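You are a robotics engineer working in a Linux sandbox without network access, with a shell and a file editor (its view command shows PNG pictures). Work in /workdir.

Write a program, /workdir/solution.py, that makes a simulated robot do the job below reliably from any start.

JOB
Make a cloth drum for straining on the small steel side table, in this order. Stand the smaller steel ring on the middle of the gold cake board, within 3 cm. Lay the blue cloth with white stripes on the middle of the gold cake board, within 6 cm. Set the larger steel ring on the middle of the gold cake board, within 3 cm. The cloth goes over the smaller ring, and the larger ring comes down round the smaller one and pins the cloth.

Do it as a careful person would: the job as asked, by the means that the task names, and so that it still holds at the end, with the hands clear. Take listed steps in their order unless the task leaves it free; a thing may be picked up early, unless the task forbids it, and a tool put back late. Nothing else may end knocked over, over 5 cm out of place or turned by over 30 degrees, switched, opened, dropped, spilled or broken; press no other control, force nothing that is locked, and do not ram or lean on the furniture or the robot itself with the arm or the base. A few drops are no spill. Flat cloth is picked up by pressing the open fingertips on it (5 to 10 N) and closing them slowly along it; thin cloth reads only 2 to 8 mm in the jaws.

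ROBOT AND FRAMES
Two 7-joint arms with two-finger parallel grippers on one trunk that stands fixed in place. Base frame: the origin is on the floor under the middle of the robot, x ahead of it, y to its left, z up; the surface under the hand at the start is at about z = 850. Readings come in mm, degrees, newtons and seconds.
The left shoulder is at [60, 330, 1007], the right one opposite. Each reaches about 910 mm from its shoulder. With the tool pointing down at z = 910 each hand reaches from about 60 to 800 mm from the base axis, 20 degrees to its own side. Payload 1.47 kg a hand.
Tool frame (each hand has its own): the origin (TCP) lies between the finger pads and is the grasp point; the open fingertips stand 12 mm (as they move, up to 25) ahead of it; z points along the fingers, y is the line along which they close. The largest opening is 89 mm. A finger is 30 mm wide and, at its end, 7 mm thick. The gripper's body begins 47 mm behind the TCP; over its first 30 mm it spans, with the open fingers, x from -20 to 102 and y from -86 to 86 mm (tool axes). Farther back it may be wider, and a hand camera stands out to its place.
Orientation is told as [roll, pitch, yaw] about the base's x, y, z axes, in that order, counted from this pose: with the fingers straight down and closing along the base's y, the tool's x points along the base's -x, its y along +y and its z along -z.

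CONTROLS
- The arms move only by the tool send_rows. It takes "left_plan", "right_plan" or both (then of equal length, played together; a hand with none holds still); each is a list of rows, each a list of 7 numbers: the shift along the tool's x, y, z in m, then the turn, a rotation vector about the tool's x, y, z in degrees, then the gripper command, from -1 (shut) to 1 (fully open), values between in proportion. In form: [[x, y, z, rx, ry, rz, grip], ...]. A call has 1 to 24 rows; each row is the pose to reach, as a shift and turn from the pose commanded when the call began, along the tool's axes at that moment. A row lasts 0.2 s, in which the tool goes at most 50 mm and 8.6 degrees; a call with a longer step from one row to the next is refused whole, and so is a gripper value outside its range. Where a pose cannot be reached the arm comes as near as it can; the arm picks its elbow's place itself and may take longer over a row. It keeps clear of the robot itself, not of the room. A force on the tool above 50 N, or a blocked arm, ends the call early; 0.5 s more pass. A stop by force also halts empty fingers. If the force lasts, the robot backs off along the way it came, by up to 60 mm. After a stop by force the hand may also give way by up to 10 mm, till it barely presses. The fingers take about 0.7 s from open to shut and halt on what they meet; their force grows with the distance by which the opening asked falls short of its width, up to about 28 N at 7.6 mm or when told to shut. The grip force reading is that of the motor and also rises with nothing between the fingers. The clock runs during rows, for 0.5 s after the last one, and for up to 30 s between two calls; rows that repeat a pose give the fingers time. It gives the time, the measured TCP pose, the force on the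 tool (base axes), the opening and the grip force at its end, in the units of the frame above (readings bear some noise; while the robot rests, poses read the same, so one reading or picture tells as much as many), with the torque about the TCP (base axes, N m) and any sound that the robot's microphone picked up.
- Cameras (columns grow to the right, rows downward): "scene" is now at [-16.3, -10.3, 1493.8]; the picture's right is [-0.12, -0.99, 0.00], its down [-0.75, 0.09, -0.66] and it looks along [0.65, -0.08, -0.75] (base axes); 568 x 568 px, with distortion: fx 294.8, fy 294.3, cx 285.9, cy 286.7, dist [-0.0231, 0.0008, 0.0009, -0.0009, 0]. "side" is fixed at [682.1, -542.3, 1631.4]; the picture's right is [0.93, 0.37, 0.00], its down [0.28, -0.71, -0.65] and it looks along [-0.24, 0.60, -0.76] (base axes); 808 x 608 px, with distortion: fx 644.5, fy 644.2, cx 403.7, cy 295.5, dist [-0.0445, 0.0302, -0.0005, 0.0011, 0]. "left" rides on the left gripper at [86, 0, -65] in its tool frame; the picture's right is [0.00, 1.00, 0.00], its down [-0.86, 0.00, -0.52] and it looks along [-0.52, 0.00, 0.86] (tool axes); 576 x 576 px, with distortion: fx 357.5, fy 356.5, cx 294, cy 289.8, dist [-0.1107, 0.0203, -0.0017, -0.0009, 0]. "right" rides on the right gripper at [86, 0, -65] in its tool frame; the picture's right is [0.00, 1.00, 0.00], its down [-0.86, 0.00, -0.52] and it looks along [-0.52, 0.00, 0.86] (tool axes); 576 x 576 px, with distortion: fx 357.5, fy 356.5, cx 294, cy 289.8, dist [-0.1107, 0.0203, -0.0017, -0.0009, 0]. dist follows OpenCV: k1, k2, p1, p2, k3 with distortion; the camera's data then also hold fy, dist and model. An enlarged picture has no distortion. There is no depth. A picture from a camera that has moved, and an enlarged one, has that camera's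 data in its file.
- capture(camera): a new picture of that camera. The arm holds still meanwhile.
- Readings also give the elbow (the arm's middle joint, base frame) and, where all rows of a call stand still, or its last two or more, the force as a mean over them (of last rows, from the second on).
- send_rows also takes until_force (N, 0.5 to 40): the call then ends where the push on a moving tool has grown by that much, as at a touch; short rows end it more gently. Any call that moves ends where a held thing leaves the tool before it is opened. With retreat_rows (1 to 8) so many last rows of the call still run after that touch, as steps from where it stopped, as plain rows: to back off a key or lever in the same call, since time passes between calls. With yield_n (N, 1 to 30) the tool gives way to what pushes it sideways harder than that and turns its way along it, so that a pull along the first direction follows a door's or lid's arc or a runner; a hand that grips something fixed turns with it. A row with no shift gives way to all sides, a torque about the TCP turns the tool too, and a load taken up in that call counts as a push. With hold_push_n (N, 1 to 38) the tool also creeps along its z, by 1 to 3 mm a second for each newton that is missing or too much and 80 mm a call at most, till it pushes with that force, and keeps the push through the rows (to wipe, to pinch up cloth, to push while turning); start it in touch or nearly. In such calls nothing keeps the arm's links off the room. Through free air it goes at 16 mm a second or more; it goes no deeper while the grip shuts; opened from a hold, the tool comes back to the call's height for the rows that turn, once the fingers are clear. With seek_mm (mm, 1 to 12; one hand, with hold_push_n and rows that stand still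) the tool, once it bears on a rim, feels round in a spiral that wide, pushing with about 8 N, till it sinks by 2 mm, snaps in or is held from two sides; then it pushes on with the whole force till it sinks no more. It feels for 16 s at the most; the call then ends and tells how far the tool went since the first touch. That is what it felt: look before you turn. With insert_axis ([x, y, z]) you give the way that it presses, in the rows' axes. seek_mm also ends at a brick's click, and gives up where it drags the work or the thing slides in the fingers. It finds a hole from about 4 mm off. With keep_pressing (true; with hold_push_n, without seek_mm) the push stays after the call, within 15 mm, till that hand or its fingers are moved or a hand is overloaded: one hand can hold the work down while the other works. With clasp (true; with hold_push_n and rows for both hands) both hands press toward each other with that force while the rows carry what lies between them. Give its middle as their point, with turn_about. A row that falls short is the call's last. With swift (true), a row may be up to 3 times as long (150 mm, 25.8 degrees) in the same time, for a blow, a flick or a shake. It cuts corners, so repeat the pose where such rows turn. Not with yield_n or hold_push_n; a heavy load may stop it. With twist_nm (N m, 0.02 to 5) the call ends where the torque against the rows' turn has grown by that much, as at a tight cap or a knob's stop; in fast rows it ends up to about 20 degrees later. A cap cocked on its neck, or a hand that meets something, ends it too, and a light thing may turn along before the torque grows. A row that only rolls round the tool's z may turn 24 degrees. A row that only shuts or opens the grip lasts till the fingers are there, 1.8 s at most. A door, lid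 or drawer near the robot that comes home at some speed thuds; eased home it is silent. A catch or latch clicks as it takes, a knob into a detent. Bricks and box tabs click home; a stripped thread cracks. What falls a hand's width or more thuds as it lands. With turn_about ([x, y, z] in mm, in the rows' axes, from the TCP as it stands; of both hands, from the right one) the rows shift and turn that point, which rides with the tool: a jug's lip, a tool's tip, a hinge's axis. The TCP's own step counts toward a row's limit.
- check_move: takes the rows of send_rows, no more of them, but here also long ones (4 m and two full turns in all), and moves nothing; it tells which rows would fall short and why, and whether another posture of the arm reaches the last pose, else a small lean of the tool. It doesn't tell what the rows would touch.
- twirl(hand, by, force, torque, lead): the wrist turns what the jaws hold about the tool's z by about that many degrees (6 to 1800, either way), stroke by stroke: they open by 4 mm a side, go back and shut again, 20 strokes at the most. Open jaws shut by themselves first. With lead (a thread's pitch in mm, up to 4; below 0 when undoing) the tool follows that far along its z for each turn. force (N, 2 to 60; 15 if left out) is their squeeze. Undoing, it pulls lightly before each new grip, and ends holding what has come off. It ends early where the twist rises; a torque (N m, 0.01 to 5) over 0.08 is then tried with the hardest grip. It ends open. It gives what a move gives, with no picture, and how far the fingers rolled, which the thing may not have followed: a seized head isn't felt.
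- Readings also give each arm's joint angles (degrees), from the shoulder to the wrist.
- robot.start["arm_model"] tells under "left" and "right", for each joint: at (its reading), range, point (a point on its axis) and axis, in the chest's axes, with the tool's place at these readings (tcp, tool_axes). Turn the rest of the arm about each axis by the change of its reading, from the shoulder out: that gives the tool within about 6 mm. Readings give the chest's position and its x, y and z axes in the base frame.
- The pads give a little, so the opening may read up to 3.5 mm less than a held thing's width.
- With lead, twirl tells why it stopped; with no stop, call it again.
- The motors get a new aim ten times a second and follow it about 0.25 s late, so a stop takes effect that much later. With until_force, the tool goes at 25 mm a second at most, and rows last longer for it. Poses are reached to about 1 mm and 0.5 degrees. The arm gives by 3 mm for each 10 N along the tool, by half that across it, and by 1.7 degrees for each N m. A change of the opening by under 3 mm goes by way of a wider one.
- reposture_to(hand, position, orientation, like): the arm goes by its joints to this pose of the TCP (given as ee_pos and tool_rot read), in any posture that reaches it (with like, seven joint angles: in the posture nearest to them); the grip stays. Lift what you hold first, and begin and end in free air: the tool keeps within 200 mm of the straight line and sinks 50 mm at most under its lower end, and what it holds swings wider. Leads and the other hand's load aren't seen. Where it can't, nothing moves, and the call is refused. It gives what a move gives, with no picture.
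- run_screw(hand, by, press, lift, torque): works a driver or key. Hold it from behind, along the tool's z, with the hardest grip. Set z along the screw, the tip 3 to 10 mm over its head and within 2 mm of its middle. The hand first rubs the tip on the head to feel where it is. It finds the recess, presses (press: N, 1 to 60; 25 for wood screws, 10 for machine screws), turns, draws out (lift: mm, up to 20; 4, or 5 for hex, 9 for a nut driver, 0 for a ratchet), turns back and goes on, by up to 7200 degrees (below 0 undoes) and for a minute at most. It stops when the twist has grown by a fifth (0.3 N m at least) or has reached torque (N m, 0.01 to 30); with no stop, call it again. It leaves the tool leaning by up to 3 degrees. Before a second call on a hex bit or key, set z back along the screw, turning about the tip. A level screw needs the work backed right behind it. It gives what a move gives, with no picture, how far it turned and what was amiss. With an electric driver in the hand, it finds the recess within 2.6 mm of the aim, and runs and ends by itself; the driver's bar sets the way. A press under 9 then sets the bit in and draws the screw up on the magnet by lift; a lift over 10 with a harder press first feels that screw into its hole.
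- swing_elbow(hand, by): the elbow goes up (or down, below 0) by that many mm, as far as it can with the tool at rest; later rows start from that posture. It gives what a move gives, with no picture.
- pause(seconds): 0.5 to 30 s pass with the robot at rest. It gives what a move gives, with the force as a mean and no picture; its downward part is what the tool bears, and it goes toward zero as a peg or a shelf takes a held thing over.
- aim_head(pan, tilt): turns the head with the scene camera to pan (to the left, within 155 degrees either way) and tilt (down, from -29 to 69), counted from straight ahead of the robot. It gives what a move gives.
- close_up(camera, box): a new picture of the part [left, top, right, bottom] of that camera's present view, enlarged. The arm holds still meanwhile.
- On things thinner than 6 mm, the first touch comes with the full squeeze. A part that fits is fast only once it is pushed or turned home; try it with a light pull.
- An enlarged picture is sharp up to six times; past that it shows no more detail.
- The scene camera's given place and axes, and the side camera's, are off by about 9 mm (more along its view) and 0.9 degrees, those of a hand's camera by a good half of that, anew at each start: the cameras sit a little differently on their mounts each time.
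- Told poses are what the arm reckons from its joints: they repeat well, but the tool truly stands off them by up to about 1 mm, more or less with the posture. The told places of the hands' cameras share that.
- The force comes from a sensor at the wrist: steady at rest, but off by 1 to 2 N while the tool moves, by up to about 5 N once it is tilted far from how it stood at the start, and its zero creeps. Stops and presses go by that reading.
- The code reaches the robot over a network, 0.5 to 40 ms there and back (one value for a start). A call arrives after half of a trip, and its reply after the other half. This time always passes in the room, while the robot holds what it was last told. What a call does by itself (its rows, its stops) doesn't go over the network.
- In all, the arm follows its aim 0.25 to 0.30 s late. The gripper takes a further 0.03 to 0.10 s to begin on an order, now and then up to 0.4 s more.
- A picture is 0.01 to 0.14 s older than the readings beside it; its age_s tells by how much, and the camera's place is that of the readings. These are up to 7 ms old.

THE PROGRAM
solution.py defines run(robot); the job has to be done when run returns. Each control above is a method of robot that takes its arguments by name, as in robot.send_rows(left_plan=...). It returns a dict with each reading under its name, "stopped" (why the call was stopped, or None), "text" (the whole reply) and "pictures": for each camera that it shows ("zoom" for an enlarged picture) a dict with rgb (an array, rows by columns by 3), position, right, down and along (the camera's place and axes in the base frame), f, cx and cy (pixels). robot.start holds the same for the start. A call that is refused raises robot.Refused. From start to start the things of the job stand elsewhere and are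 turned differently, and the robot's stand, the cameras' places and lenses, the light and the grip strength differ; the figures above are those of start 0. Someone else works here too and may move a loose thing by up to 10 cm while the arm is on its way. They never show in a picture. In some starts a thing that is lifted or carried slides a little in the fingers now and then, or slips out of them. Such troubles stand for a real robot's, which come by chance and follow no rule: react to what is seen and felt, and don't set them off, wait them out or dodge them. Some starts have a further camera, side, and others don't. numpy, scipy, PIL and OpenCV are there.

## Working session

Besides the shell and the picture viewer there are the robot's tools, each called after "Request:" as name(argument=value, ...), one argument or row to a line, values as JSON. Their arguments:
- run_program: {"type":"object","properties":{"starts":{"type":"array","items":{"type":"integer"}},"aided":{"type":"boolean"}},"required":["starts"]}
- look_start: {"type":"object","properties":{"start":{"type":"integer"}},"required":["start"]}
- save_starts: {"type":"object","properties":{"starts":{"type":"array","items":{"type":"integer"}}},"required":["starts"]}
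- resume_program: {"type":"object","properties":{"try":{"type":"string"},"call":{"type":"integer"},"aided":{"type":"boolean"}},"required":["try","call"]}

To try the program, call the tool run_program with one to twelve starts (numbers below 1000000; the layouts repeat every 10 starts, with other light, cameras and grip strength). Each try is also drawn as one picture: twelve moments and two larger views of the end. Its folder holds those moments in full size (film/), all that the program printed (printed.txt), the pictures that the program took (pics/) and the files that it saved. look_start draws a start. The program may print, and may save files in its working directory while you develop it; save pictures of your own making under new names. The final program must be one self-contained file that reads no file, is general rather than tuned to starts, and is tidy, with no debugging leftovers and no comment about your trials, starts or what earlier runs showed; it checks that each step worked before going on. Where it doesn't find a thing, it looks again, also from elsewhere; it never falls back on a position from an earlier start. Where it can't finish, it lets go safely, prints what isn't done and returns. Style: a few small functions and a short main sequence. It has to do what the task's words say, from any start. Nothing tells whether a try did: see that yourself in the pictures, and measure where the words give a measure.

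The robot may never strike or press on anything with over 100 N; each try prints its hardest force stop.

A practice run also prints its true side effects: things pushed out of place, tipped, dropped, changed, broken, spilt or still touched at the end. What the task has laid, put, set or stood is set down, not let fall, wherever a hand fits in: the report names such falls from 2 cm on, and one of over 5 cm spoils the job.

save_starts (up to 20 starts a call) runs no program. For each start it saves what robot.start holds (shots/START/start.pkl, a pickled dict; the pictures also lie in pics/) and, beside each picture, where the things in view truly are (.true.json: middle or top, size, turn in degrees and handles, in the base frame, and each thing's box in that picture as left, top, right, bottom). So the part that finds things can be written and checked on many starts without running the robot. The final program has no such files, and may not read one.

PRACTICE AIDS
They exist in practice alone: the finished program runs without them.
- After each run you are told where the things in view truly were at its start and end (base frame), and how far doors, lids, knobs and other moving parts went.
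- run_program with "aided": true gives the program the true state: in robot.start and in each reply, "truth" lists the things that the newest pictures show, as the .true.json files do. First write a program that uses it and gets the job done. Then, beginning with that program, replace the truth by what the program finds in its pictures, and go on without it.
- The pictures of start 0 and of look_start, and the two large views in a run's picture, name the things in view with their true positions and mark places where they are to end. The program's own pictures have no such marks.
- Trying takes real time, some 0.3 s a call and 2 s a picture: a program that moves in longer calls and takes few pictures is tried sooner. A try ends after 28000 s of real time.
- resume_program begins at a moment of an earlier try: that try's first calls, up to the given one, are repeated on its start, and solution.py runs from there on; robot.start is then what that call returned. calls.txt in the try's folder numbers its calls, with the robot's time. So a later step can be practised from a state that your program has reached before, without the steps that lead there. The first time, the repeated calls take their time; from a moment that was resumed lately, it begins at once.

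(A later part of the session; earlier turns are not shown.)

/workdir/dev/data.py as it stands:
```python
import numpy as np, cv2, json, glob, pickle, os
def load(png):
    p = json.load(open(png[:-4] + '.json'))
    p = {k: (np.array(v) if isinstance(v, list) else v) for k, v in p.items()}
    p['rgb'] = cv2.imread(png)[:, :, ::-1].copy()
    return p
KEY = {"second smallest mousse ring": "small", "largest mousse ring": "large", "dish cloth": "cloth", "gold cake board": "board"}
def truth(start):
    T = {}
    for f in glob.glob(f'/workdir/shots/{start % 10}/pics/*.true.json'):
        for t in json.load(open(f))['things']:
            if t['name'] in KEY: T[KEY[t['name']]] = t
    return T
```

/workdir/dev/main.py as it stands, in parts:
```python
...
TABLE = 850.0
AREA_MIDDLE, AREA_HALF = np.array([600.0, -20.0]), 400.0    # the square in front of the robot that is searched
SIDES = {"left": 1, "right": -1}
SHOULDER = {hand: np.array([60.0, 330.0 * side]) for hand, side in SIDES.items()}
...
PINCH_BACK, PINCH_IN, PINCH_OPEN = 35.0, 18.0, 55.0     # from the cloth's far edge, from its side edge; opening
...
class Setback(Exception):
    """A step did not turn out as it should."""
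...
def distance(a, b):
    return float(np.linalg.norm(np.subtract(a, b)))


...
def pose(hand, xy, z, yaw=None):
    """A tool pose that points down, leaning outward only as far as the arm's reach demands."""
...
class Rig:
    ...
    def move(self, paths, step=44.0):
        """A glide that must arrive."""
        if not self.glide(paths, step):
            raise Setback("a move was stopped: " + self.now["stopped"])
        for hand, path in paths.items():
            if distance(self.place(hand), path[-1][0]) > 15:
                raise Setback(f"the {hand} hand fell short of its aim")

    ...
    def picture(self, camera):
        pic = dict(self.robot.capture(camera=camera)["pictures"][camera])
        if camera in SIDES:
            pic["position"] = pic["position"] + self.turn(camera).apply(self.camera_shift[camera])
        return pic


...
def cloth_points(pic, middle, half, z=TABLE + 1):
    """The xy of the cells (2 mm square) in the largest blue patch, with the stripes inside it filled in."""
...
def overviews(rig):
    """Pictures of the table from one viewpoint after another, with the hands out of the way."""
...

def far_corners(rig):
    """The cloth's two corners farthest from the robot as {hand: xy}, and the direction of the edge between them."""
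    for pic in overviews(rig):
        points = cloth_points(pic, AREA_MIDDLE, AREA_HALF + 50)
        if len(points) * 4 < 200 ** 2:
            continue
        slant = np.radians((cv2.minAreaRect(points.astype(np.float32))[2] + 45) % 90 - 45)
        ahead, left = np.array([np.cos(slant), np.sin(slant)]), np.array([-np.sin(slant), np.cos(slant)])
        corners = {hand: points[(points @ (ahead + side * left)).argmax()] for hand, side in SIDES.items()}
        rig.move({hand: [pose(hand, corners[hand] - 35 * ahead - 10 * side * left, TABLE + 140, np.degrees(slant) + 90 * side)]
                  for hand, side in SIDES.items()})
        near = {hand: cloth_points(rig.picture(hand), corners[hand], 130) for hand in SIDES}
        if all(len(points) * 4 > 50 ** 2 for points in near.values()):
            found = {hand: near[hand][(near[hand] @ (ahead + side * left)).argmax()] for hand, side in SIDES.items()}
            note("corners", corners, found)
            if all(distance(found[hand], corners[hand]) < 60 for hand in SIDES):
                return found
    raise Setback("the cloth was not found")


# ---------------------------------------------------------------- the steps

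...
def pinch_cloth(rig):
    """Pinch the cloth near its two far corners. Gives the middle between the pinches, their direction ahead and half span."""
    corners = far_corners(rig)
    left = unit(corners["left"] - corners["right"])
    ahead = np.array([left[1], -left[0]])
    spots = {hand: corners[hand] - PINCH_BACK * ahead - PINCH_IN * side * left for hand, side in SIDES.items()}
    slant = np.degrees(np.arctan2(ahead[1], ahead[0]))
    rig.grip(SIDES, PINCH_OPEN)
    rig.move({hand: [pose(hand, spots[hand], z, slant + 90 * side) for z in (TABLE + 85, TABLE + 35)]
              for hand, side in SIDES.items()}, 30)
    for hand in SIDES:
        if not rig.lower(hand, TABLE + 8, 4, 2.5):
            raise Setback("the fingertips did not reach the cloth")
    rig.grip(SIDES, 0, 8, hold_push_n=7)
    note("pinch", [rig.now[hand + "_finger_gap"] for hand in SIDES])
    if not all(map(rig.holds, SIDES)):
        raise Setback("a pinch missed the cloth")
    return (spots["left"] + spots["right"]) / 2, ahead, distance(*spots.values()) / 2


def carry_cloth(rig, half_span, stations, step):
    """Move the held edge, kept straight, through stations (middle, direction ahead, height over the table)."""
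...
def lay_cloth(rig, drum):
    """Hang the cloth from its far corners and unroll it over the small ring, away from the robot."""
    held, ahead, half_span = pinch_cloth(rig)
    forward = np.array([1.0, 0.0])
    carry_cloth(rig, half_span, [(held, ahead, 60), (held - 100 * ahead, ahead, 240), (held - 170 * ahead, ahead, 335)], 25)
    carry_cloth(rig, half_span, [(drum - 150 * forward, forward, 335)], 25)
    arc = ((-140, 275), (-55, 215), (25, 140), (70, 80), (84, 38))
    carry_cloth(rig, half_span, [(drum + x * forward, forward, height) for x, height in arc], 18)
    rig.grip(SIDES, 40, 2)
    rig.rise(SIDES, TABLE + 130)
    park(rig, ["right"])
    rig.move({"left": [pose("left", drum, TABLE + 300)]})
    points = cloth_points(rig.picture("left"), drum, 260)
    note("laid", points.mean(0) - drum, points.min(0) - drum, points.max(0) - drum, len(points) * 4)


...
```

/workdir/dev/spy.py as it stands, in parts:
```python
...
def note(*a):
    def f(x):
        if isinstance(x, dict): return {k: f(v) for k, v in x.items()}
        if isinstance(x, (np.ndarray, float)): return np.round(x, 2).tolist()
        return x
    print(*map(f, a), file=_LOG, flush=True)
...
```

View /workdir/start0/pics/000_side.png

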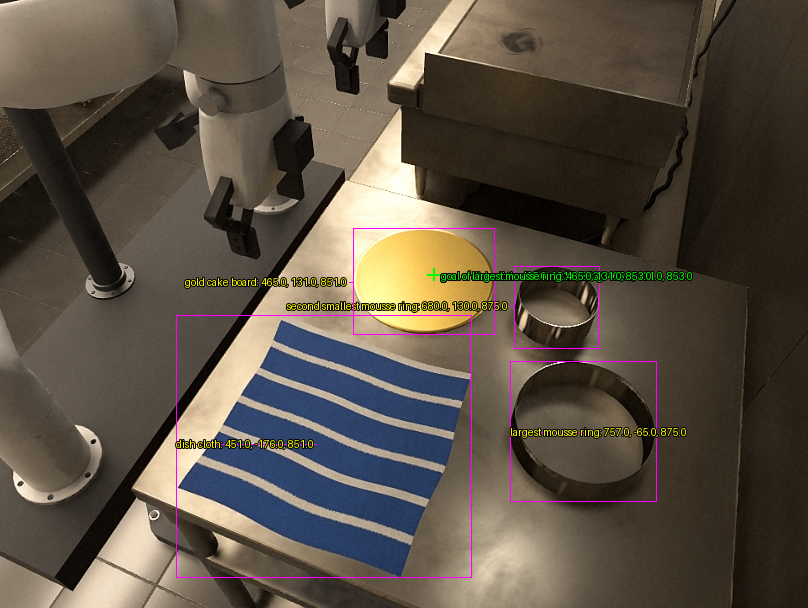

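```bash
cd /workdir && ls runs/006_start5 runs/006_start5/film runs/006_start5/pics; cat runs/006_start5/log.txt | cut -c1-220
```

```text
runs/006_start5:
calls.txt
film
film.png
hist.json
log.txt
pics
printed.txt
solution.py

runs/006_start5/film:
00_0s.png
01_7s.png
02_23s.png
03_37s.png
04_43s.png
05_56s.png
06_64s.png
07_83s.png
08_97s.png
09_116s.png
10_131s.png
11_144s.png

runs/006_start5/pics:
000_left.json
000_left.png
000_right.json
000_right.png
000_scene.json
000_scene.png
000_side.json
000_side.png
006_scene.json
006_scene.png
007_zoom.json
007_zoom.png
009_left.json
009_left.png
011_left.json
011_left.png
014_left.json
014_left.png
019_right.json
019_right.png
022_scene.json
022_scene.png
023_zoom.json
023_zoom.png
025_left.json
025_left.png
028_scene.json
028_scene.png
029_zoom.json
029_zoom.png
031_left.json
031_left.png
045_left.json
045_left.png
046_left.json
046_left.png
049_scene.json
049_scene.png
050_zoom.json
050_zoom.png
052_left.json
052_left.png
053_right.json
053_right.png
072_left.json
072_left.png
074_scene.json
074_scene.png
075_zoom.json
075_zoom.png
077_right.json
077_right.png
093_right.json
093_right.png
#0 t=0.0 start  
      ~ small -> [585.0, 65.0, 875.0] 0 
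      ~ cloth -> [401.0, -176.0, 851.0] 1.0 [[240.0, -23.0, 851.0], [248.0, -326.0, 851.0], [552.0, -323.0, 851.0], [544.0, -21.0, 851.0]]
      ~ large -> [816.0, -219.0, 875.0] 0 
      ~ board -> [348.0, 130.0, 851.0] 0 
#1 t=1.4 send_rows  L[377.2, 104.9, 1158.2] g88.8 Fz0.1 R[343.1, -190.6, 1139.9] g88.8 Fz0.0 
#2 t=3.5 reposture_to {'hand': 'left', 'orientation': [0, 0, 90]} 
#3 t=5.4 reposture_to {'hand': 'right', 'orientation': [0, 0, -90]} 
#4 t=6.5 aim_head {'pan': 0, 'tilt': 47} 
find cake board [347.0, 131.0] 0.86
#7 t=9.7 send_rows  L[346.9, 130.7, 1058.9] g88.8 Fz0.0 
find cake board [352.5, 130.5] 0.85
#9 t=11.4 send_rows  L[352.8, 131.1, 1060.0] g88.8 Fz-0.1 
find cake board [353.5, 130.0] 0.85
#11 t=16.3 send_rows  L[352.9, 130.7, 1060.8] g88.8 Fz-0.1 
find cake board [347.5, 136.0] 0.54
#13 t=21.3 send_rows  L[352.4, 131.0, 1059.6] g88.8 Fz-0.1 
#14 t=23.5 send_rows  L[329.5, 300.0, 1129.7] g88.8 Fz-0.1 
#15 t=26.7 send_rows  R[352.4, 130.3, 1059.3] g88.8 Fz0.0 
find cake board [349.0, 128.5] 0.86
shift [1.63, 4.62] [1.69, 2.2]
#17 t=30.4 send_rows  R[331.7, -300.6, 1129.9] g88.8 Fz-0.1 
find cake board [347.0, 131.0] 0.86
#20 t=33.9 send_rows  L[347.8, 131.1, 1059.5] g88.8 Fz0.1 
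find cake board [349.5, 130.5] 0.85
#22 t=36.6 send_rows  L[329.3, 300.0, 1130.4] g88.8 Fz-0.3 
find small ring [582.0, 66.0] 0.41
#25 t=41.1 send_rows  L[527.9, 91.6, 1019.3] g88.8 Fz-0.4 
find small ring [587.0, 65.0] 0.61
#27 t=43.0 send_rows  L[527.8, 92.0, 1019.4] g44.0 Fz-0.2 
#28 t=44.6 send_rows  L[536.2, 91.3, 940.5] g44.0 Fz0.0 
#29 t=47.9 send_rows {'until_force': 6} L[536.2, 91.0, 895.0] g44.0 Fz0.1 
#30 t=49.5 send_rows  L[536.1, 90.8, 895.0] g5.6 Fz0.0 
#31 t=50.9 send_rows  L[536.2, 90.4, 919.8] g5.6 Fz-1.6 
      ~ small -> [587.0, 64.0, 900.0] 0 
#32 t=53.9 send_rows  L[302.1, 162.5, 919.1] g5.6 Fz-1.6 
      ~ small -> [349.0, 130.0, 899.0] 0 
#33 t=56.3 send_rows {'until_force': 6} L[302.7, 162.2, 897.9] g5.6 Fz-0.1 STOP stopped in row 10 (left hand): the force on the tool changed by as much as was asked; the commanded pose now l
      ~ small -> [349.0, 129.0, 878.0] 0 
bears 2.9 5.6 [0.4, -0.5, -0.1]
#34 t=57.5 send_rows  L[302.7, 162.2, 897.9] g17.9 Fz-0.3 
#35 t=59.3 send_rows  L[302.7, 162.4, 960.4] g17.9 Fz-0.1 
#36 t=61.1 send_rows  L[349.1, 129.5, 1059.6] g17.9 Fz-0.3 
find cake board [349.0, 131.5] 0.85
find small ring [350.5, 134.5] 0.51
#39 t=64.2 send_rows  L[329.3, 300.4, 1129.9] g17.9 Fz-0.2 
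#42 t=67.5 send_rows  L[506.2, -44.1, 987.1] g17.9 Fz-0.1 R[514.8, -304.8, 989.6] g88.8 Fz-0.2 
corners {'left': [542.0, -34.0], 'right': [550.0, -314.0]} {'left': [544.0, -30.0], 'right': [552.0, -320.0]}
#45 t=69.0 send_rows  L[506.2, -43.8, 986.8] g54.9 Fz-0.1 R[514.7, -304.6, 989.6] g54.9 Fz-0.1 
#46 t=71.0 send_rows  L[509.5, -48.8, 885.5] g54.9 Fz0.0 R[516.9, -303.0, 885.2] g54.9 Fz0.1 
#47 t=73.3 send_rows {'until_force': 4} L[510.1, -49.6, 873.6] g54.9 Fz1.0 STOP stopped in row 9 (left hand): the force on the tool changed by as much as was asked; the commanded pose now li
#48 t=75.7 send_rows {'until_force': 4} R[517.9, -302.8, 873.5] g54.9 Fz1.0 STOP stopped in row 9 (right hand): the force on the tool changed by as much as was asked; the commanded pose now l
#49 t=83.5 send_rows {'hold_push_n': 7} L[511.2, -50.5, 876.2] g8.1 Fz8.2 R[518.6, -302.9, 876.1] g8.4 Fz8.3 
      ~ cloth -> [419.0, -176.0, 852.0] 0.88 [[265.0, -22.0, 851.0], [273.0, -325.0, 851.0], [531.0, -324.0, 851.0], [523.0, -23.0, 851.0]]
pinch [8.1, 8.4]
#50 t=87.7 send_rows  L[339.7, -53.8, 1180.2] g8.1 Fz-0.3 R[346.6, -308.4, 1181.2] g8.4 Fz-0.3 
      ~ cloth -> [343.0, -181.0, 1058.0] 0.08 [[347.0, -27.0, 904.0], [357.0, -328.0, 910.0], [352.0, -327.0, 1144.0], [345.0, -27.0, 1146.0]]
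#51 t=91.7 send_rows  L[200.4, 261.5, 1185.3] g8.1 Fz-0.5 R[198.3, 6.8, 1183.8] g8.4 Fz-0.2 
      ~ cloth -> [197.0, 135.0, 1062.0] 0.08 [[204.0, 291.0, 909.0], [201.0, -11.0, 912.0], [204.0, -13.0, 1147.0], [207.0, 288.0, 1151.0]]
#52 t=97.1 send_rows  L[435.3, 262.0, 888.7] g8.1 Fz0.1 R[435.0, 6.3, 887.9] g8.4 Fz-0.2 
      ~ cloth -> [350.0, 135.0, 875.0] 0.71 [[211.0, 276.0, 851.0], [217.0, -1.0, 851.0], [441.0, -12.0, 852.0], [442.0, 287.0, 854.0]]
#53 t=97.9 send_rows  L[435.4, 261.8, 888.5] g8.1 Fz-0.1 R[433.7, 6.4, 888.0] g8.4 Fz0.1 
#54 t=99.5 send_rows  L[434.8, 261.1, 888.3] g40.0 Fz-0.1 R[433.9, 7.1, 888.0] g40.3 Fz0.0 
      ~ cloth -> [353.0, 135.0, 873.0] 0.76 [[211.0, 276.0, 851.0], [217.0, -1.0, 851.0], [472.0, -9.0, 851.0], [448.0, 283.0, 851.0]]
#55 t=101.5 send_rows  L[435.6, 262.4, 980.1] g40.0 Fz-0.4 R[434.3, 6.5, 980.1] g40.3 Fz-0.2 
#56 t=104.5 send_rows  R[330.6, -300.9, 1128.3] g40.3 Fz-0.4 
#57 t=106.9 send_rows  L[349.4, 133.8, 1149.8] g40.0 Fz-0.2 
laid [-2.14, -4.19] [-140.0, -146.0] [126.0, 150.0] 62140
#59 t=109.2 send_rows  L[330.3, 300.1, 1130.2] g40.0 Fz-0.2 
find large ring [812.0, -214.0] 0.51
#62 t=114.2 send_rows  R[722.5, -226.6, 1019.4] g40.3 Fz-0.1 
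find large ring [817.0, -218.0] 0.59
#64 t=115.8 send_rows  R[722.4, -226.7, 1019.9] g44.5 Fz-0.4 
#65 t=117.4 send_rows  R[731.2, -229.9, 940.1] g44.5 Fz0.2 
#66 t=120.6 send_rows {'until_force': 6} R[730.9, -230.2, 895.1] g44.5 Fz-0.1 
#67 t=122.5 send_rows  R[707.7, -234.0, 895.1] g44.5 Fz0.2 
      ~ large -> [813.0, -219.0, 875.0] 0 
#68 t=124.1 send_rows  R[707.5, -233.7, 894.6] g5.6 Fz-0.1 
      ~ large -> [793.0, -220.0, 875.0] 0 
#69 t=126.0 send_rows  R[706.4, -233.9, 982.9] g5.3 Fz-2.7 
      ~ large -> [792.0, -221.0, 960.0] 1 
#70 t=130.6 send_rows  R[305.5, 61.4, 981.8] g5.3 Fz-2.6 
      ~ large -> [352.0, 135.0, 960.0] 0 
#71 t=136.0 send_rows {'until_force': 6} R[306.2, 61.7, 900.9] g5.3 Fz0.0 STOP stopped in row 24 (right hand): the force on the tool changed by as much as was asked; the commanded pose now 
      ~ cloth -> [353.0, 133.0, 868.0] 0.67 [[223.0, 270.0, 851.0], [237.0, 1.0, 851.0], [461.0, -4.0, 851.0], [453.0, 275.0, 851.0]]
      ~ large -> [353.0, 135.0, 881.0] 1 
bears 5.9 5.3 [-0.2, 0.1, 0.0]
#72 t=137.2 send_rows  R[306.1, 61.5, 900.7] g17.9 Fz-0.2 
      ~ small -> [352.0, 133.0, 878.0] 0 
      ~ large -> [354.0, 135.0, 881.0] 0 
#73 t=138.8 send_rows  R[305.7, 61.7, 959.8] g17.9 Fz-0.2 
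#74 t=140.6 send_rows  R[350.8, 134.2, 1060.1] g17.9 Fz-0.1 
find large ring on the cloth [352.5, 138.0] 0.62
#76 t=144.4 send_rows  R[330.8, -300.5, 1129.9] g17.9 Fz-0.3 
```

View /workdir/runs/006_start5/film.png

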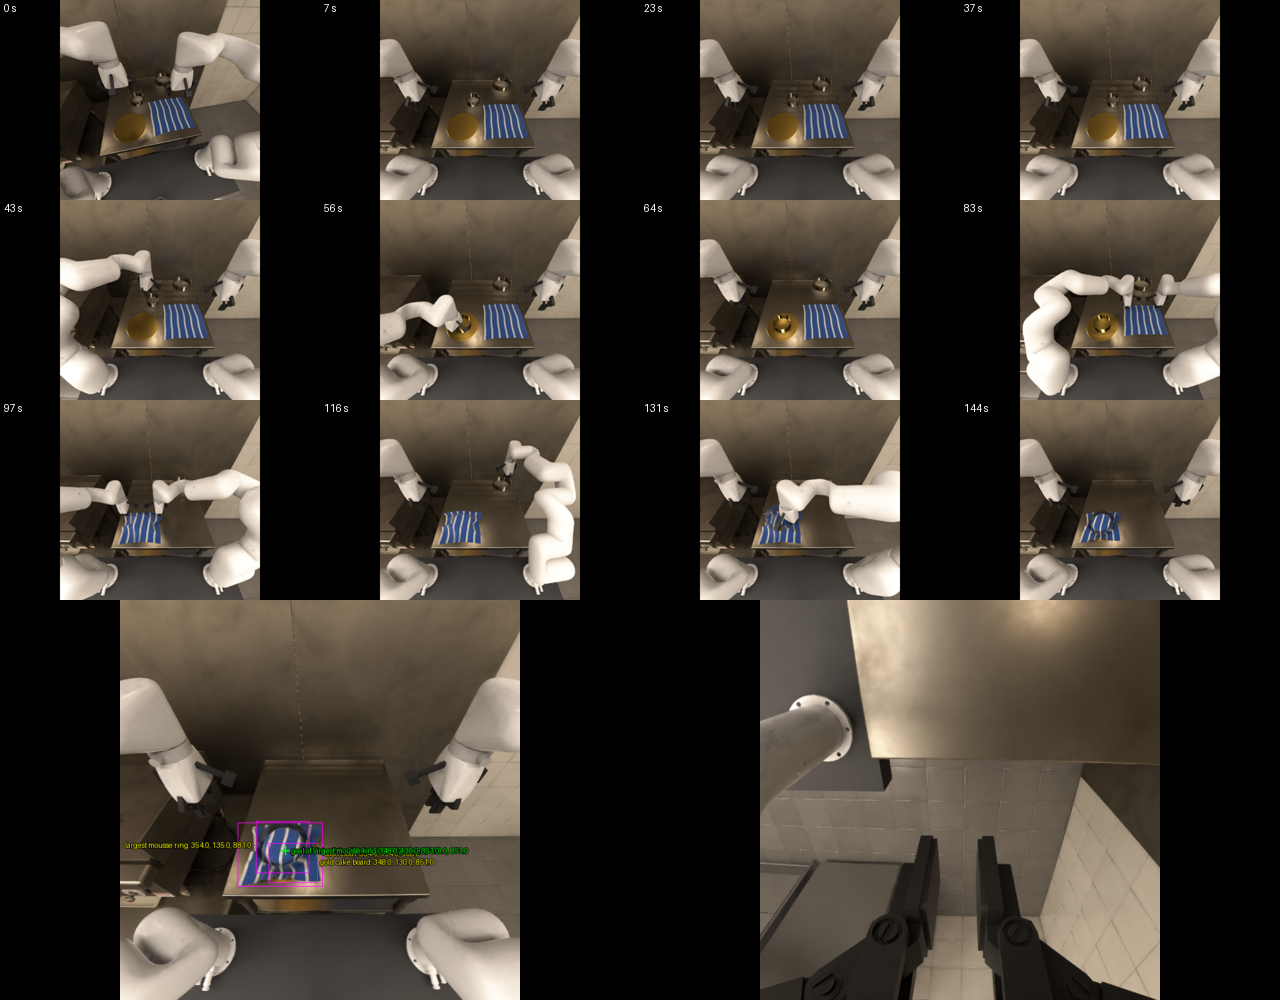

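```bash
cd /workdir && grep -n "corners\|pinch\|cloth ->\|hold_push\|until_force': 4" runs/006_start7/log.txt | cut -c1-250 | head -30; cd dev; python3 -c "
from data import *
for s in range(10):
    t=truth(s)
    print(s, {k:(v if not isinstance(v,dict) else v.get('centre')) for k,v in (t.items() if isinstance(t,dict) else [(x['name'],x) for x in t])})
" | cut -c1-330
```

```text
3:      ~ cloth -> [501.0, -226.0, 851.0] 1.0 [[340.0, -73.0, 851.0], [348.0, -376.0, 851.0], [652.0, -373.0, 851.0], [644.0, -71.0, 851.0]]
50:corners {'left': [618.0, -88.0], 'right': [620.0, -362.0]} {'left': [646.0, -84.0], 'right': [654.0, -372.0]}
53:#48 t=76.7 send_rows {'until_force': 4} L[611.6, -103.0, 874.6] g54.8 Fz1.0 STOP stopped in row 8 (left hand): the force on the tool changed by as much as was asked; the commanded pose now li
54:#49 t=78.9 send_rows {'until_force': 4} R[619.0, -355.4, 872.9] g54.8 Fz1.4 STOP stopped in row 8 (right hand): the force on the tool changed by as much as was asked; the commanded pose now l
55:#50 t=92.3 send_rows {'hold_push_n': 7} L[611.8, -103.8, 876.1] g0.0 Fz7.1 R[620.1, -355.3, 875.8] g8.4 Fz7.3 
56:      ~ cloth -> [525.0, -225.0, 852.0] 0.96 [[369.0, -70.0, 851.0], [373.0, -373.0, 851.0], [631.0, -374.0, 850.0], [673.0, -79.0, 851.0]]
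57:pinch [0.0, 8.4]
59:      ~ cloth -> [522.0, -227.0, 852.0] 0.94 [[365.0, -73.0, 851.0], [373.0, -376.0, 851.0], [631.0, -374.0, 850.0], [664.0, -77.0, 851.0]]
61:#53 t=99.9 send_rows {'until_force': 4} R[618.4, -354.9, 880.6] g8.4 Fz0.3 
64:      ~ cloth -> [526.0, -226.0, 851.0] 1.0 [[365.0, -73.0, 851.0], [373.0, -376.0, 851.0], [674.0, -373.0, 853.0], [668.0, -72.0, 851.0]]
66:corners {'left': [640.0, -88.0], 'right': [644.0, -364.0]} {'left': [670.0, -84.0], 'right': [676.0, -374.0]}
69:#63 t=113.4 send_rows {'until_force': 4} L[636.1, -103.1, 876.8] g54.8 Fz0.5 STOP stopped in row 8 (left hand): the force on the tool changed by as much as was asked; the commanded pose now li
70:#64 t=115.7 send_rows {'until_force': 4} R[641.4, -357.0, 873.2] g54.4 Fz1.5 STOP stopped in row 9 (right hand): the force on the tool changed by as much as was asked; the commanded pose now l
71:#65 t=133.1 send_rows {'hold_push_n': 7} L[635.8, -103.7, 876.6] g0.0 Fz7.0 R[641.8, -356.7, 875.8] g8.8 Fz6.8 
72:      ~ cloth -> [549.0, -226.0, 852.0] 0.95 [[394.0, -70.0, 851.0], [397.0, -373.0, 851.0], [652.0, -374.0, 851.0], [698.0, -80.0, 851.0]]
73:pinch [0.0, 8.8]
75:      ~ cloth -> [546.0, -226.0, 852.0] 0.94 [[391.0, -72.0, 851.0], [397.0, -375.0, 851.0], [652.0, -374.0, 851.0], [689.0, -78.0, 851.0]]
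77:#68 t=140.4 send_rows {'until_force': 4} R[640.9, -356.8, 880.6] g8.8 Fz0.4 
80:      ~ cloth -> [550.0, -226.0, 851.0] 1.0 [[391.0, -72.0, 851.0], [397.0, -375.0, 851.0], [696.0, -374.0, 853.0], [694.0, -73.0, 851.0]]
82:corners {'left': [666.0, -90.0], 'right': [664.0, -364.0]} {'left': [696.0, -86.0], 'right': [698.0, -374.0]}
85:#78 t=154.0 send_rows {'until_force': 4} L[661.1, -105.2, 879.5] g54.8 Fz0.6 STOP stopped in row 7 (left hand): the force on the tool changed by as much as was asked; the commanded pose now li
86:#79 t=156.2 send_rows {'until_force': 4} R[662.4, -355.6, 872.8] g54.8 Fz1.9 STOP stopped in row 9 (right hand): the force on the tool changed by as much as was asked; the commanded pose now l
87:#80 t=169.6 send_rows {'hold_push_n': 7} L[663.7, -106.5, 877.1] g0.0 Fz7.7 R[663.0, -355.5, 875.6] g8.0 Fz6.1 
88:      ~ cloth -> [574.0, -225.0, 852.0] 0.94 [[422.0, -68.0, 851.0], [422.0, -370.0, 851.0], [673.0, -374.0, 851.0], [724.0, -81.0, 851.0]]
89:pinch [0.0, 8.0]
92:#83 t=177.0 send_rows {'until_force': 4} R[662.3, -355.5, 880.3] g8.0 Fz0.4 
95:      ~ cloth -> [577.0, -225.0, 851.0] 1.0 [[420.0, -68.0, 851.0], [421.0, -371.0, 851.0], [719.0, -376.0, 853.0], [723.0, -74.0, 851.0]]
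97:corners {'left': [694.0, -92.0], 'right': [686.0, -366.0]} {'left': [724.0, -88.0], 'right': [720.0, -376.0]}
100:#93 t=190.6 send_rows {'until_force': 4} L[690.0, -105.7, 882.3] g54.8 Fz0.2 STOP stopped in row 6 (left hand): the force on the tool changed by as much as was asked; the commanded pose now li
101:#94 t=192.9 send_rows {'until_force': 4} R[686.4, -357.1, 872.8] g54.8 Fz1.8 STOP stopped in row 9 (right hand): the force on the tool changed by as much as was asked; the commanded pose now l
0 {'small': [680.0, 130.0, 875.0], 'cloth': [451.0, -176.0, 851.0], 'large': [757.0, -65.0, 875.0], 'board': [465.0, 131.0, 851.0]}
1 {'small': [723.0, 57.0, 875.0], 'cloth': [501.0, -226.0, 851.0], 'large': [860.0, -157.0, 875.0], 'board': [462.0, 90.0, 851.0]}
2 {'small': [623.0, 127.0, 875.0], 'cloth': [451.0, -176.0, 851.0], 'large': [795.0, -180.0, 875.0], 'board': [375.0, 125.0, 851.0]}
3 {'small': [686.0, 78.0, 875.0], 'cloth': [451.0, -176.0, 851.0], 'large': [748.0, -232.0, 875.0], 'board': [406.0, 144.0, 851.0]}
4 {'small': [675.0, 108.0, 875.0], 'cloth': [451.0, -176.0, 851.0], 'large': [773.0, -104.0, 875.0], 'board': [362.0, 134.0, 851.0]}
5 {'small': [585.0, 65.0, 875.0], 'cloth': [401.0, -176.0, 851.0], 'large': [816.0, -219.0, 875.0], 'board': [348.0, 130.0, 851.0]}
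6 {'small': [629.0, 114.0, 875.0], 'cloth': [451.0, -176.0, 851.0], 'large': [853.0, -77.0, 875.0], 'board': [389.0, 145.0, 851.0]}
7 {'small': [749.0, 80.0, 875.0], 'cloth': [501.0, -226.0, 851.0], 'large': [864.0, -226.0, 875.0], 'board': [480.0, 80.0, 851.0]}
8 {'small': [675.0, 11.0, 875.0], 'cloth': [451.0, -176.0, 851.0], 'large': [843.0, -216.0, 875.0], 'board': [472.0, 135.0, 851.0]}
9 {'small': [623.0, 67.0, 875.0], 'cloth': [401.0, -176.0, 851.0], 'large': [820.0, 28.0, 875.0], 'board': [408.0, 121.0, 851.0]}
```

```bash
cd /workdir/dev && cp main.py main_v1.py && python3 - <<'EOF'
import re
s=open('main.py').read()
a=s.index('def far_corners'); b=s.index('# ---------------------------------------------------------------- the steps')
s=s[:a]+'''def cloth_edge(rig):
    """The corners {hand: xy} of the cloth's far edge (way 1) or, if that is out of upright reach, its near edge (way -1)."""
    for pic in overviews(rig):
        points = cloth_points(pic, AREA_MIDDLE, AREA_HALF + 50)
        if len(points) * 4 < 200 ** 2:
            continue
        slant = np.radians((cv2.minAreaRect(points.astype(np.float32))[2] + 45) % 90 - 45)
        ahead, left = np.array([np.cos(slant), np.sin(slant)]), np.array([-np.sin(slant), np.cos(slant)])
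        for way in (1, -1):
            outward = {hand: way * ahead + side * left for hand, side in SIDES.items()}
            corners = {hand: points[(points @ outward[hand]).argmax()] for hand in SIDES}
            if all(distance(corners[hand], SHOULDER[hand]) < 665 for hand in SIDES):
                break
        rig.move({hand: [pose(hand, corners[hand] - 20 * outward[hand], TABLE + 140, np.degrees(slant) + 90 * side)]
                  for hand, side in SIDES.items()})
        near = {hand: cloth_points(rig.picture(hand), corners[hand], 130) for hand in SIDES}
        if all(len(points) * 4 > 50 ** 2 for points in near.values()):
            found = {hand: near[hand][(near[hand] @ outward[hand]).argmax()] for hand in SIDES}
            note("corners", way, corners, found)
            if all(distance(found[hand], corners[hand]) < 60 for hand in SIDES):
                return found, way
    raise Setback("the cloth was not found")


'''+s[b:]
s=s.replace('''    corners = far_corners(rig)
''','''    corners, way = cloth_edge(rig)
''').replace("corners[hand] - PINCH_BACK * ahead","corners[hand] - way * PINCH_BACK * ahead").replace("ahead, distance(*spots.values()) / 2","ahead, distance(*spots.values()) / 2, way")
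s=s.replace('''    held, ahead, half_span = pinch_cloth(rig)
    forward = np.array([1.0, 0.0])
    carry_cloth(rig, half_span, [(held, ahead, 60), (held - 100 * ahead, ahead, 240), (held - 170 * ahead, ahead, 335)], 25)
    carry_cloth(rig, half_span, [(drum - 150 * forward, forward, 335)], 25)
    arc = ((-140, 275), (-55, 215), (25, 140), (70, 80), (84, 38))
    carry_cloth(rig, half_span, [(drum + x * forward, forward, height) for x, height in arc], 18)
''','''    held, ahead, half_span, way = pinch_cloth(rig)
    forward = np.array([1.0, 0.0])
    back = -ahead * (170 if way > 0 else -40)
    carry_cloth(rig, half_span, [(held, ahead, 60), (held + 0.6 * back, ahead, 240), (held + back, ahead, 340)], 25)
    carry_cloth(rig, half_span, [(drum - 150 * way * forward, forward, 340)], 25)
    arc = ((-140, 275), (-55, 215), (25, 140), (68, 80), (80, 38))
    carry_cloth(rig, half_span, [(drum + x * way * forward, forward, height) for x, height in arc], 18)
''')
open('main.py','w').write(s)
EOF
cat main.py spy.py > ../solution.py; python3 -m py_compile ../solution.py && echo ok
```

```text
ok
```

Request:
run_program(
  starts=[7,1,4,8,10,12,13,19],
  aided=true,
)

```text
start 7: the program ran to its end; ended at 165 s after 91 calls; force stops 0; side effects: none; picture: runs/007_start7/film.png
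truly, at the start (base frame, mm): second smallest mousse ring middle [749.0, 80.0, 875.0], turned -53.0 degrees; gold cake board face top [480.0, 80.0, 853.0], turned -90.0 degrees; dish cloth middle [501.0, -226.0, 851.0], its own corners [[340.0, -73.0, 851.0], [348.0, -376.0, 851.0], [652.0, -373.0, 851.0], [644.0, -71.0, 851.0]], 100% lying open; largest mousse ring middle [864.0, -226.0, 875.0], turned 166.0 degrees; gold cake board middle [480.0, 80.0, 851.0], turned -90.0 degrees
truly, at the end (base frame, mm): second smallest mousse ring middle [483.0, 81.0, 878.0], turned -56.0 degrees; gold cake board face top [480.0, 80.0, 853.0], turned -90.0 degrees; dish cloth middle [485.0, 80.0, 868.0], its own corners [[372.0, 226.0, 851.0], [415.0, -47.0, 851.0], [596.0, -59.0, 851.0], [606.0, 207.0, 851.0]], 63% lying open; largest mousse ring middle [486.0, 85.0, 880.0], turned -157.0 degrees; gold cake board middle [480.0, 80.0, 851.0], turned -90.0 degrees; griddle dial middle [307.0, 581.0, 817.0], turned to 0.0 degrees (shut 0.0, open 260.0)
truly, parts that move: griddle dial turns from 0 (shut) to 260 (open) degrees: 0 at the start, 0 to 0 on the way, 0 at the end
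stand_small_ring: a finger came down on the small ring

start 1: the program ran to its end; ended at 172 s after 100 calls; force stops 0; side effects: none; picture: runs/007_start1/film.png
truly, at the start (base frame, mm): second smallest mousse ring middle [723.0, 57.0, 875.0], turned 99.0 degrees; gold cake board face top [462.0, 90.0, 853.0], turned -158.0 degrees; dish cloth middle [501.0, -226.0, 851.0], its own corners [[340.0, -73.0, 851.0], [348.0, -376.0, 851.0], [652.0, -373.0, 851.0], [644.0, -71.0, 851.0]], 100% lying open; largest mousse ring middle [860.0, -157.0, 875.0], turned -144.0 degrees; gold cake board middle [462.0, 90.0, 851.0], turned -158.0 degrees
truly, at the end (base frame, mm): second smallest mousse ring middle [463.0, 88.0, 878.0], turned 92.0 degrees; gold cake board face top [462.0, 90.0, 853.0], turned -158.0 degrees; dish cloth middle [445.0, -333.0, 862.0], its own corners [[438.0, -291.0, 866.0], [410.0, -376.0, 862.0], [422.0, -413.0, 853.0], [402.0, -399.0, 851.0]], 21% lying open; largest mousse ring middle [860.0, -157.0, 875.0], turned -144.0 degrees; gold cake board middle [462.0, 90.0, 851.0], turned -158.0 degrees; griddle dial middle [307.0, 581.0, 817.0], turned to 0.0 degrees (shut 0.0, open 260.0)
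truly, parts that move: griddle dial turns from 0 (shut) to 260 (open) degrees: 0 at the start, 0 to 0 on the way, 0 at the end
lay_cloth: a move was stopped: stopped in row 16 (left hand): the held thing left the tool; the commanded pose is now the measured one
lay_cloth: the cloth was not found
lay_cloth: the cloth was not found
lay_cloth: the cloth was not found
EXC Setback('the cloth was not found')

start 4: the program ran to its end; ended at 160 s after 86 calls; force stops 0; side effects: none; picture: runs/007_start4/film.png
truly, at the start (base frame, mm): second smallest mousse ring middle [675.0, 108.0, 875.0], turned -110.0 degrees; gold cake board face top [362.0, 134.0, 853.0], turned -91.0 degrees; dish cloth middle [451.0, -176.0, 851.0], its own corners [[290.0, -23.0, 851.0], [298.0, -326.0, 851.0], [602.0, -323.0, 851.0], [594.0, -21.0, 851.0]], 100% lying open; largest mousse ring middle [773.0, -104.0, 875.0], turned 31.0 degrees; gold cake board middle [362.0, 134.0, 851.0], turned -91.0 degrees
truly, at the end (base frame, mm): second smallest mousse ring middle [363.0, 134.0, 878.0], turned -123.0 degrees; gold cake board face top [362.0, 134.0, 853.0], turned -91.0 degrees; dish cloth middle [359.0, 142.0, 869.0], its own corners [[224.0, 274.0, 850.0], [226.0, 29.0, 849.0], [463.0, 2.0, 853.0], [458.0, 277.0, 851.0]], 65% lying open; largest mousse ring middle [363.0, 136.0, 880.0], turned 73.0 degrees; gold cake board middle [362.0, 134.0, 851.0], turned -91.0 degrees
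truly, parts that move: griddle dial turns from 0 (shut) to 260 (open) degrees: 0 at the start, 0 to 0 on the way, 0 at the end
set_large_ring: the fingers missed the large ring

start 8: the program ran to its end; ended at 152 s after 76 calls; force stops 0; side effects: none; picture: runs/007_start8/film.png
truly, at the start (base frame, mm): second smallest mousse ring middle [675.0, 11.0, 875.0], turned 93.0 degrees; gold cake board face top [472.0, 135.0, 853.0], turned 100.0 degrees; dish cloth middle [451.0, -176.0, 851.0], its own corners [[290.0, -23.0, 851.0], [298.0, -326.0, 851.0], [602.0, -323.0, 851.0], [594.0, -21.0, 851.0]], 100% lying open; largest mousse ring middle [843.0, -216.0, 875.0], turned -101.0 degrees; gold cake board middle [472.0, 135.0, 851.0], turned 100.0 degrees
truly, at the end (base frame, mm): second smallest mousse ring middle [474.0, 134.0, 878.0], turned 95.0 degrees; gold cake board face top [472.0, 135.0, 853.0], turned 100.0 degrees; dish cloth middle [478.0, 144.0, 868.0], its own corners [[360.0, 288.0, 851.0], [347.0, 33.0, 851.0], [546.0, -2.0, 851.0], [579.0, 280.0, 851.0]], 62% lying open; largest mousse ring middle [473.0, 137.0, 880.0], turned -59.0 degrees; gold cake board middle [472.0, 135.0, 851.0], turned 100.0 degrees

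start 10: the program ran to its end; ended at 167 s after 89 calls; force stops 0; side effects: none; picture: runs/007_start10/film.png
truly, at the start (base frame, mm): second smallest mousse ring middle [680.0, 130.0, 875.0], turned -90.0 degrees; gold cake board face top [465.0, 131.0, 853.0], turned 16.0 degrees; dish cloth middle [451.0, -176.0, 851.0], its own corners [[290.0, -23.0, 851.0], [298.0, -326.0, 851.0], [602.0, -323.0, 851.0], [594.0, -21.0, 851.0]], 100% lying open; largest mousse ring middle [757.0, -65.0, 875.0], turned 106.0 degrees; griddle dial middle [257.0, 631.0, 817.0], turned to 0.0 degrees (shut 0.0, open 260.0); gold cake board middle [465.0, 131.0, 851.0], turned 16.0 degrees
truly, at the end (base frame, mm): second smallest mousse ring middle [468.0, 131.0, 878.0], turned -97.0 degrees; gold cake board face top [465.0, 131.0, 853.0], turned 16.0 degrees; dish cloth middle [473.0, 140.0, 868.0], its own corners [[349.0, 279.0, 851.0], [355.0, 19.0, 851.0], [570.0, -6.0, 851.0], [560.0, 284.0, 851.0]], 66% lying open; largest mousse ring middle [469.0, 132.0, 881.0], turned 133.0 degrees; gold cake board middle [465.0, 131.0, 851.0], turned 16.0 degrees
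truly, parts that move: griddle dial turns from 0 (shut) to 260 (open) degrees: 0 at the start, 0 to 0 on the way, 0 at the end
stand_small_ring: a finger came down on the small ring

start 12: the program ran to its end; ended at 182 s after 100 calls; force stops 0; side effects: none; picture: runs/007_start12/film.png
truly, at the start (base frame, mm): second smallest mousse ring middle [623.0, 127.0, 875.0], turned -73.0 degrees; gold cake board face top [375.0, 125.0, 853.0], turned 175.0 degrees; dish cloth middle [451.0, -176.0, 851.0], its own corners [[290.0, -23.0, 851.0], [298.0, -326.0, 851.0], [602.0, -323.0, 851.0], [594.0, -21.0, 851.0]], 100% lying open; largest mousse ring middle [795.0, -180.0, 875.0], turned -171.0 degrees; gold cake board middle [375.0, 125.0, 851.0], turned 175.0 degrees
truly, at the end (base frame, mm): second smallest mousse ring middle [378.0, 125.0, 878.0], turned -88.0 degrees; gold cake board face top [375.0, 125.0, 853.0], turned 175.0 degrees; dish cloth middle [381.0, 135.0, 869.0], its own corners [[256.0, 273.0, 851.0], [252.0, 21.0, 851.0], [463.0, -9.0, 851.0], [471.0, 274.0, 851.0]], 63% lying open; largest mousse ring middle [380.0, 126.0, 880.0], turned -135.0 degrees; gold cake board middle [375.0, 125.0, 851.0], turned 175.0 degrees
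truly, parts that move: griddle dial turns from 0 (shut) to 260 (open) degrees: 0 at the start, 0 to 0 on the way, 0 at the end
set_large_ring: a move was stopped: stopped in row 2 (right hand): the held thing left the tool; the commanded pose is now the measured one
set_large_ring: a move was stopped: stopped in row 2 (right hand): the held thing left the tool; the commanded pose is now the measured one

start 13: the program ran to its end; ended at 162 s after 86 calls; force stops 0; side effects: none; picture: runs/007_start13/film.png
truly, at the start (base frame, mm): second smallest mousse ring middle [686.0, 78.0, 875.0], turned -74.0 degrees; gold cake board face top [406.0, 144.0, 853.0], turned 74.0 degrees; dish cloth middle [451.0, -176.0, 851.0], its own corners [[290.0, -23.0, 851.0], [298.0, -326.0, 851.0], [602.0, -323.0, 851.0], [594.0, -21.0, 851.0]], 100% lying open; largest mousse ring middle [748.0, -232.0, 875.0], turned -140.0 degrees; gold cake board middle [406.0, 144.0, 851.0], turned 74.0 degrees
truly, at the end (base frame, mm): second smallest mousse ring middle [408.0, 145.0, 878.0], turned -81.0 degrees; gold cake board face top [406.0, 144.0, 853.0], turned 74.0 degrees; dish cloth middle [412.0, 158.0, 868.0], its own corners [[289.0, 299.0, 851.0], [286.0, 39.0, 851.0], [506.0, 17.0, 851.0], [510.0, 298.0, 851.0]], 64% lying open; largest mousse ring middle [407.0, 147.0, 881.0], turned -92.0 degrees; gold cake board middle [406.0, 144.0, 851.0], turned 74.0 degrees
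truly, parts that move: griddle dial turns from 0 (shut) to 260 (open) degrees: 0 at the start, 0 to 0 on the way, 0 at the end
set_large_ring: the fingers missed the large ring

start 19: the program ran to its end; ended at 142 s after 76 calls; force stops 0; side effects: none; picture: runs/007_start19/film.png
truly, at the start (base frame, mm): second smallest mousse ring middle [623.0, 67.0, 875.0], turned -7.0 degrees; gold cake board face top [408.0, 121.0, 853.0], turned -90.0 degrees; dish cloth middle [401.0, -176.0, 851.0], its own corners [[240.0, -23.0, 851.0], [248.0, -326.0, 851.0], [552.0, -323.0, 851.0], [544.0, -21.0, 851.0]], 100% lying open; largest mousse ring middle [820.0, 28.0, 875.0], turned -96.0 degrees; gold cake board middle [408.0, 121.0, 851.0], turned -90.0 degrees
truly, at the end (base frame, mm): second smallest mousse ring middle [409.0, 122.0, 878.0], turned -13.0 degrees; gold cake board face top [408.0, 121.0, 853.0], turned -90.0 degrees; dish cloth middle [406.0, 127.0, 868.0], its own corners [[277.0, 265.0, 851.0], [281.0, -2.0, 851.0], [503.0, -7.0, 851.0], [487.0, 265.0, 851.0]], 64% lying open; largest mousse ring middle [409.0, 122.0, 880.0], turned -109.0 degrees; gold cake board middle [408.0, 121.0, 851.0], turned -90.0 degrees
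```

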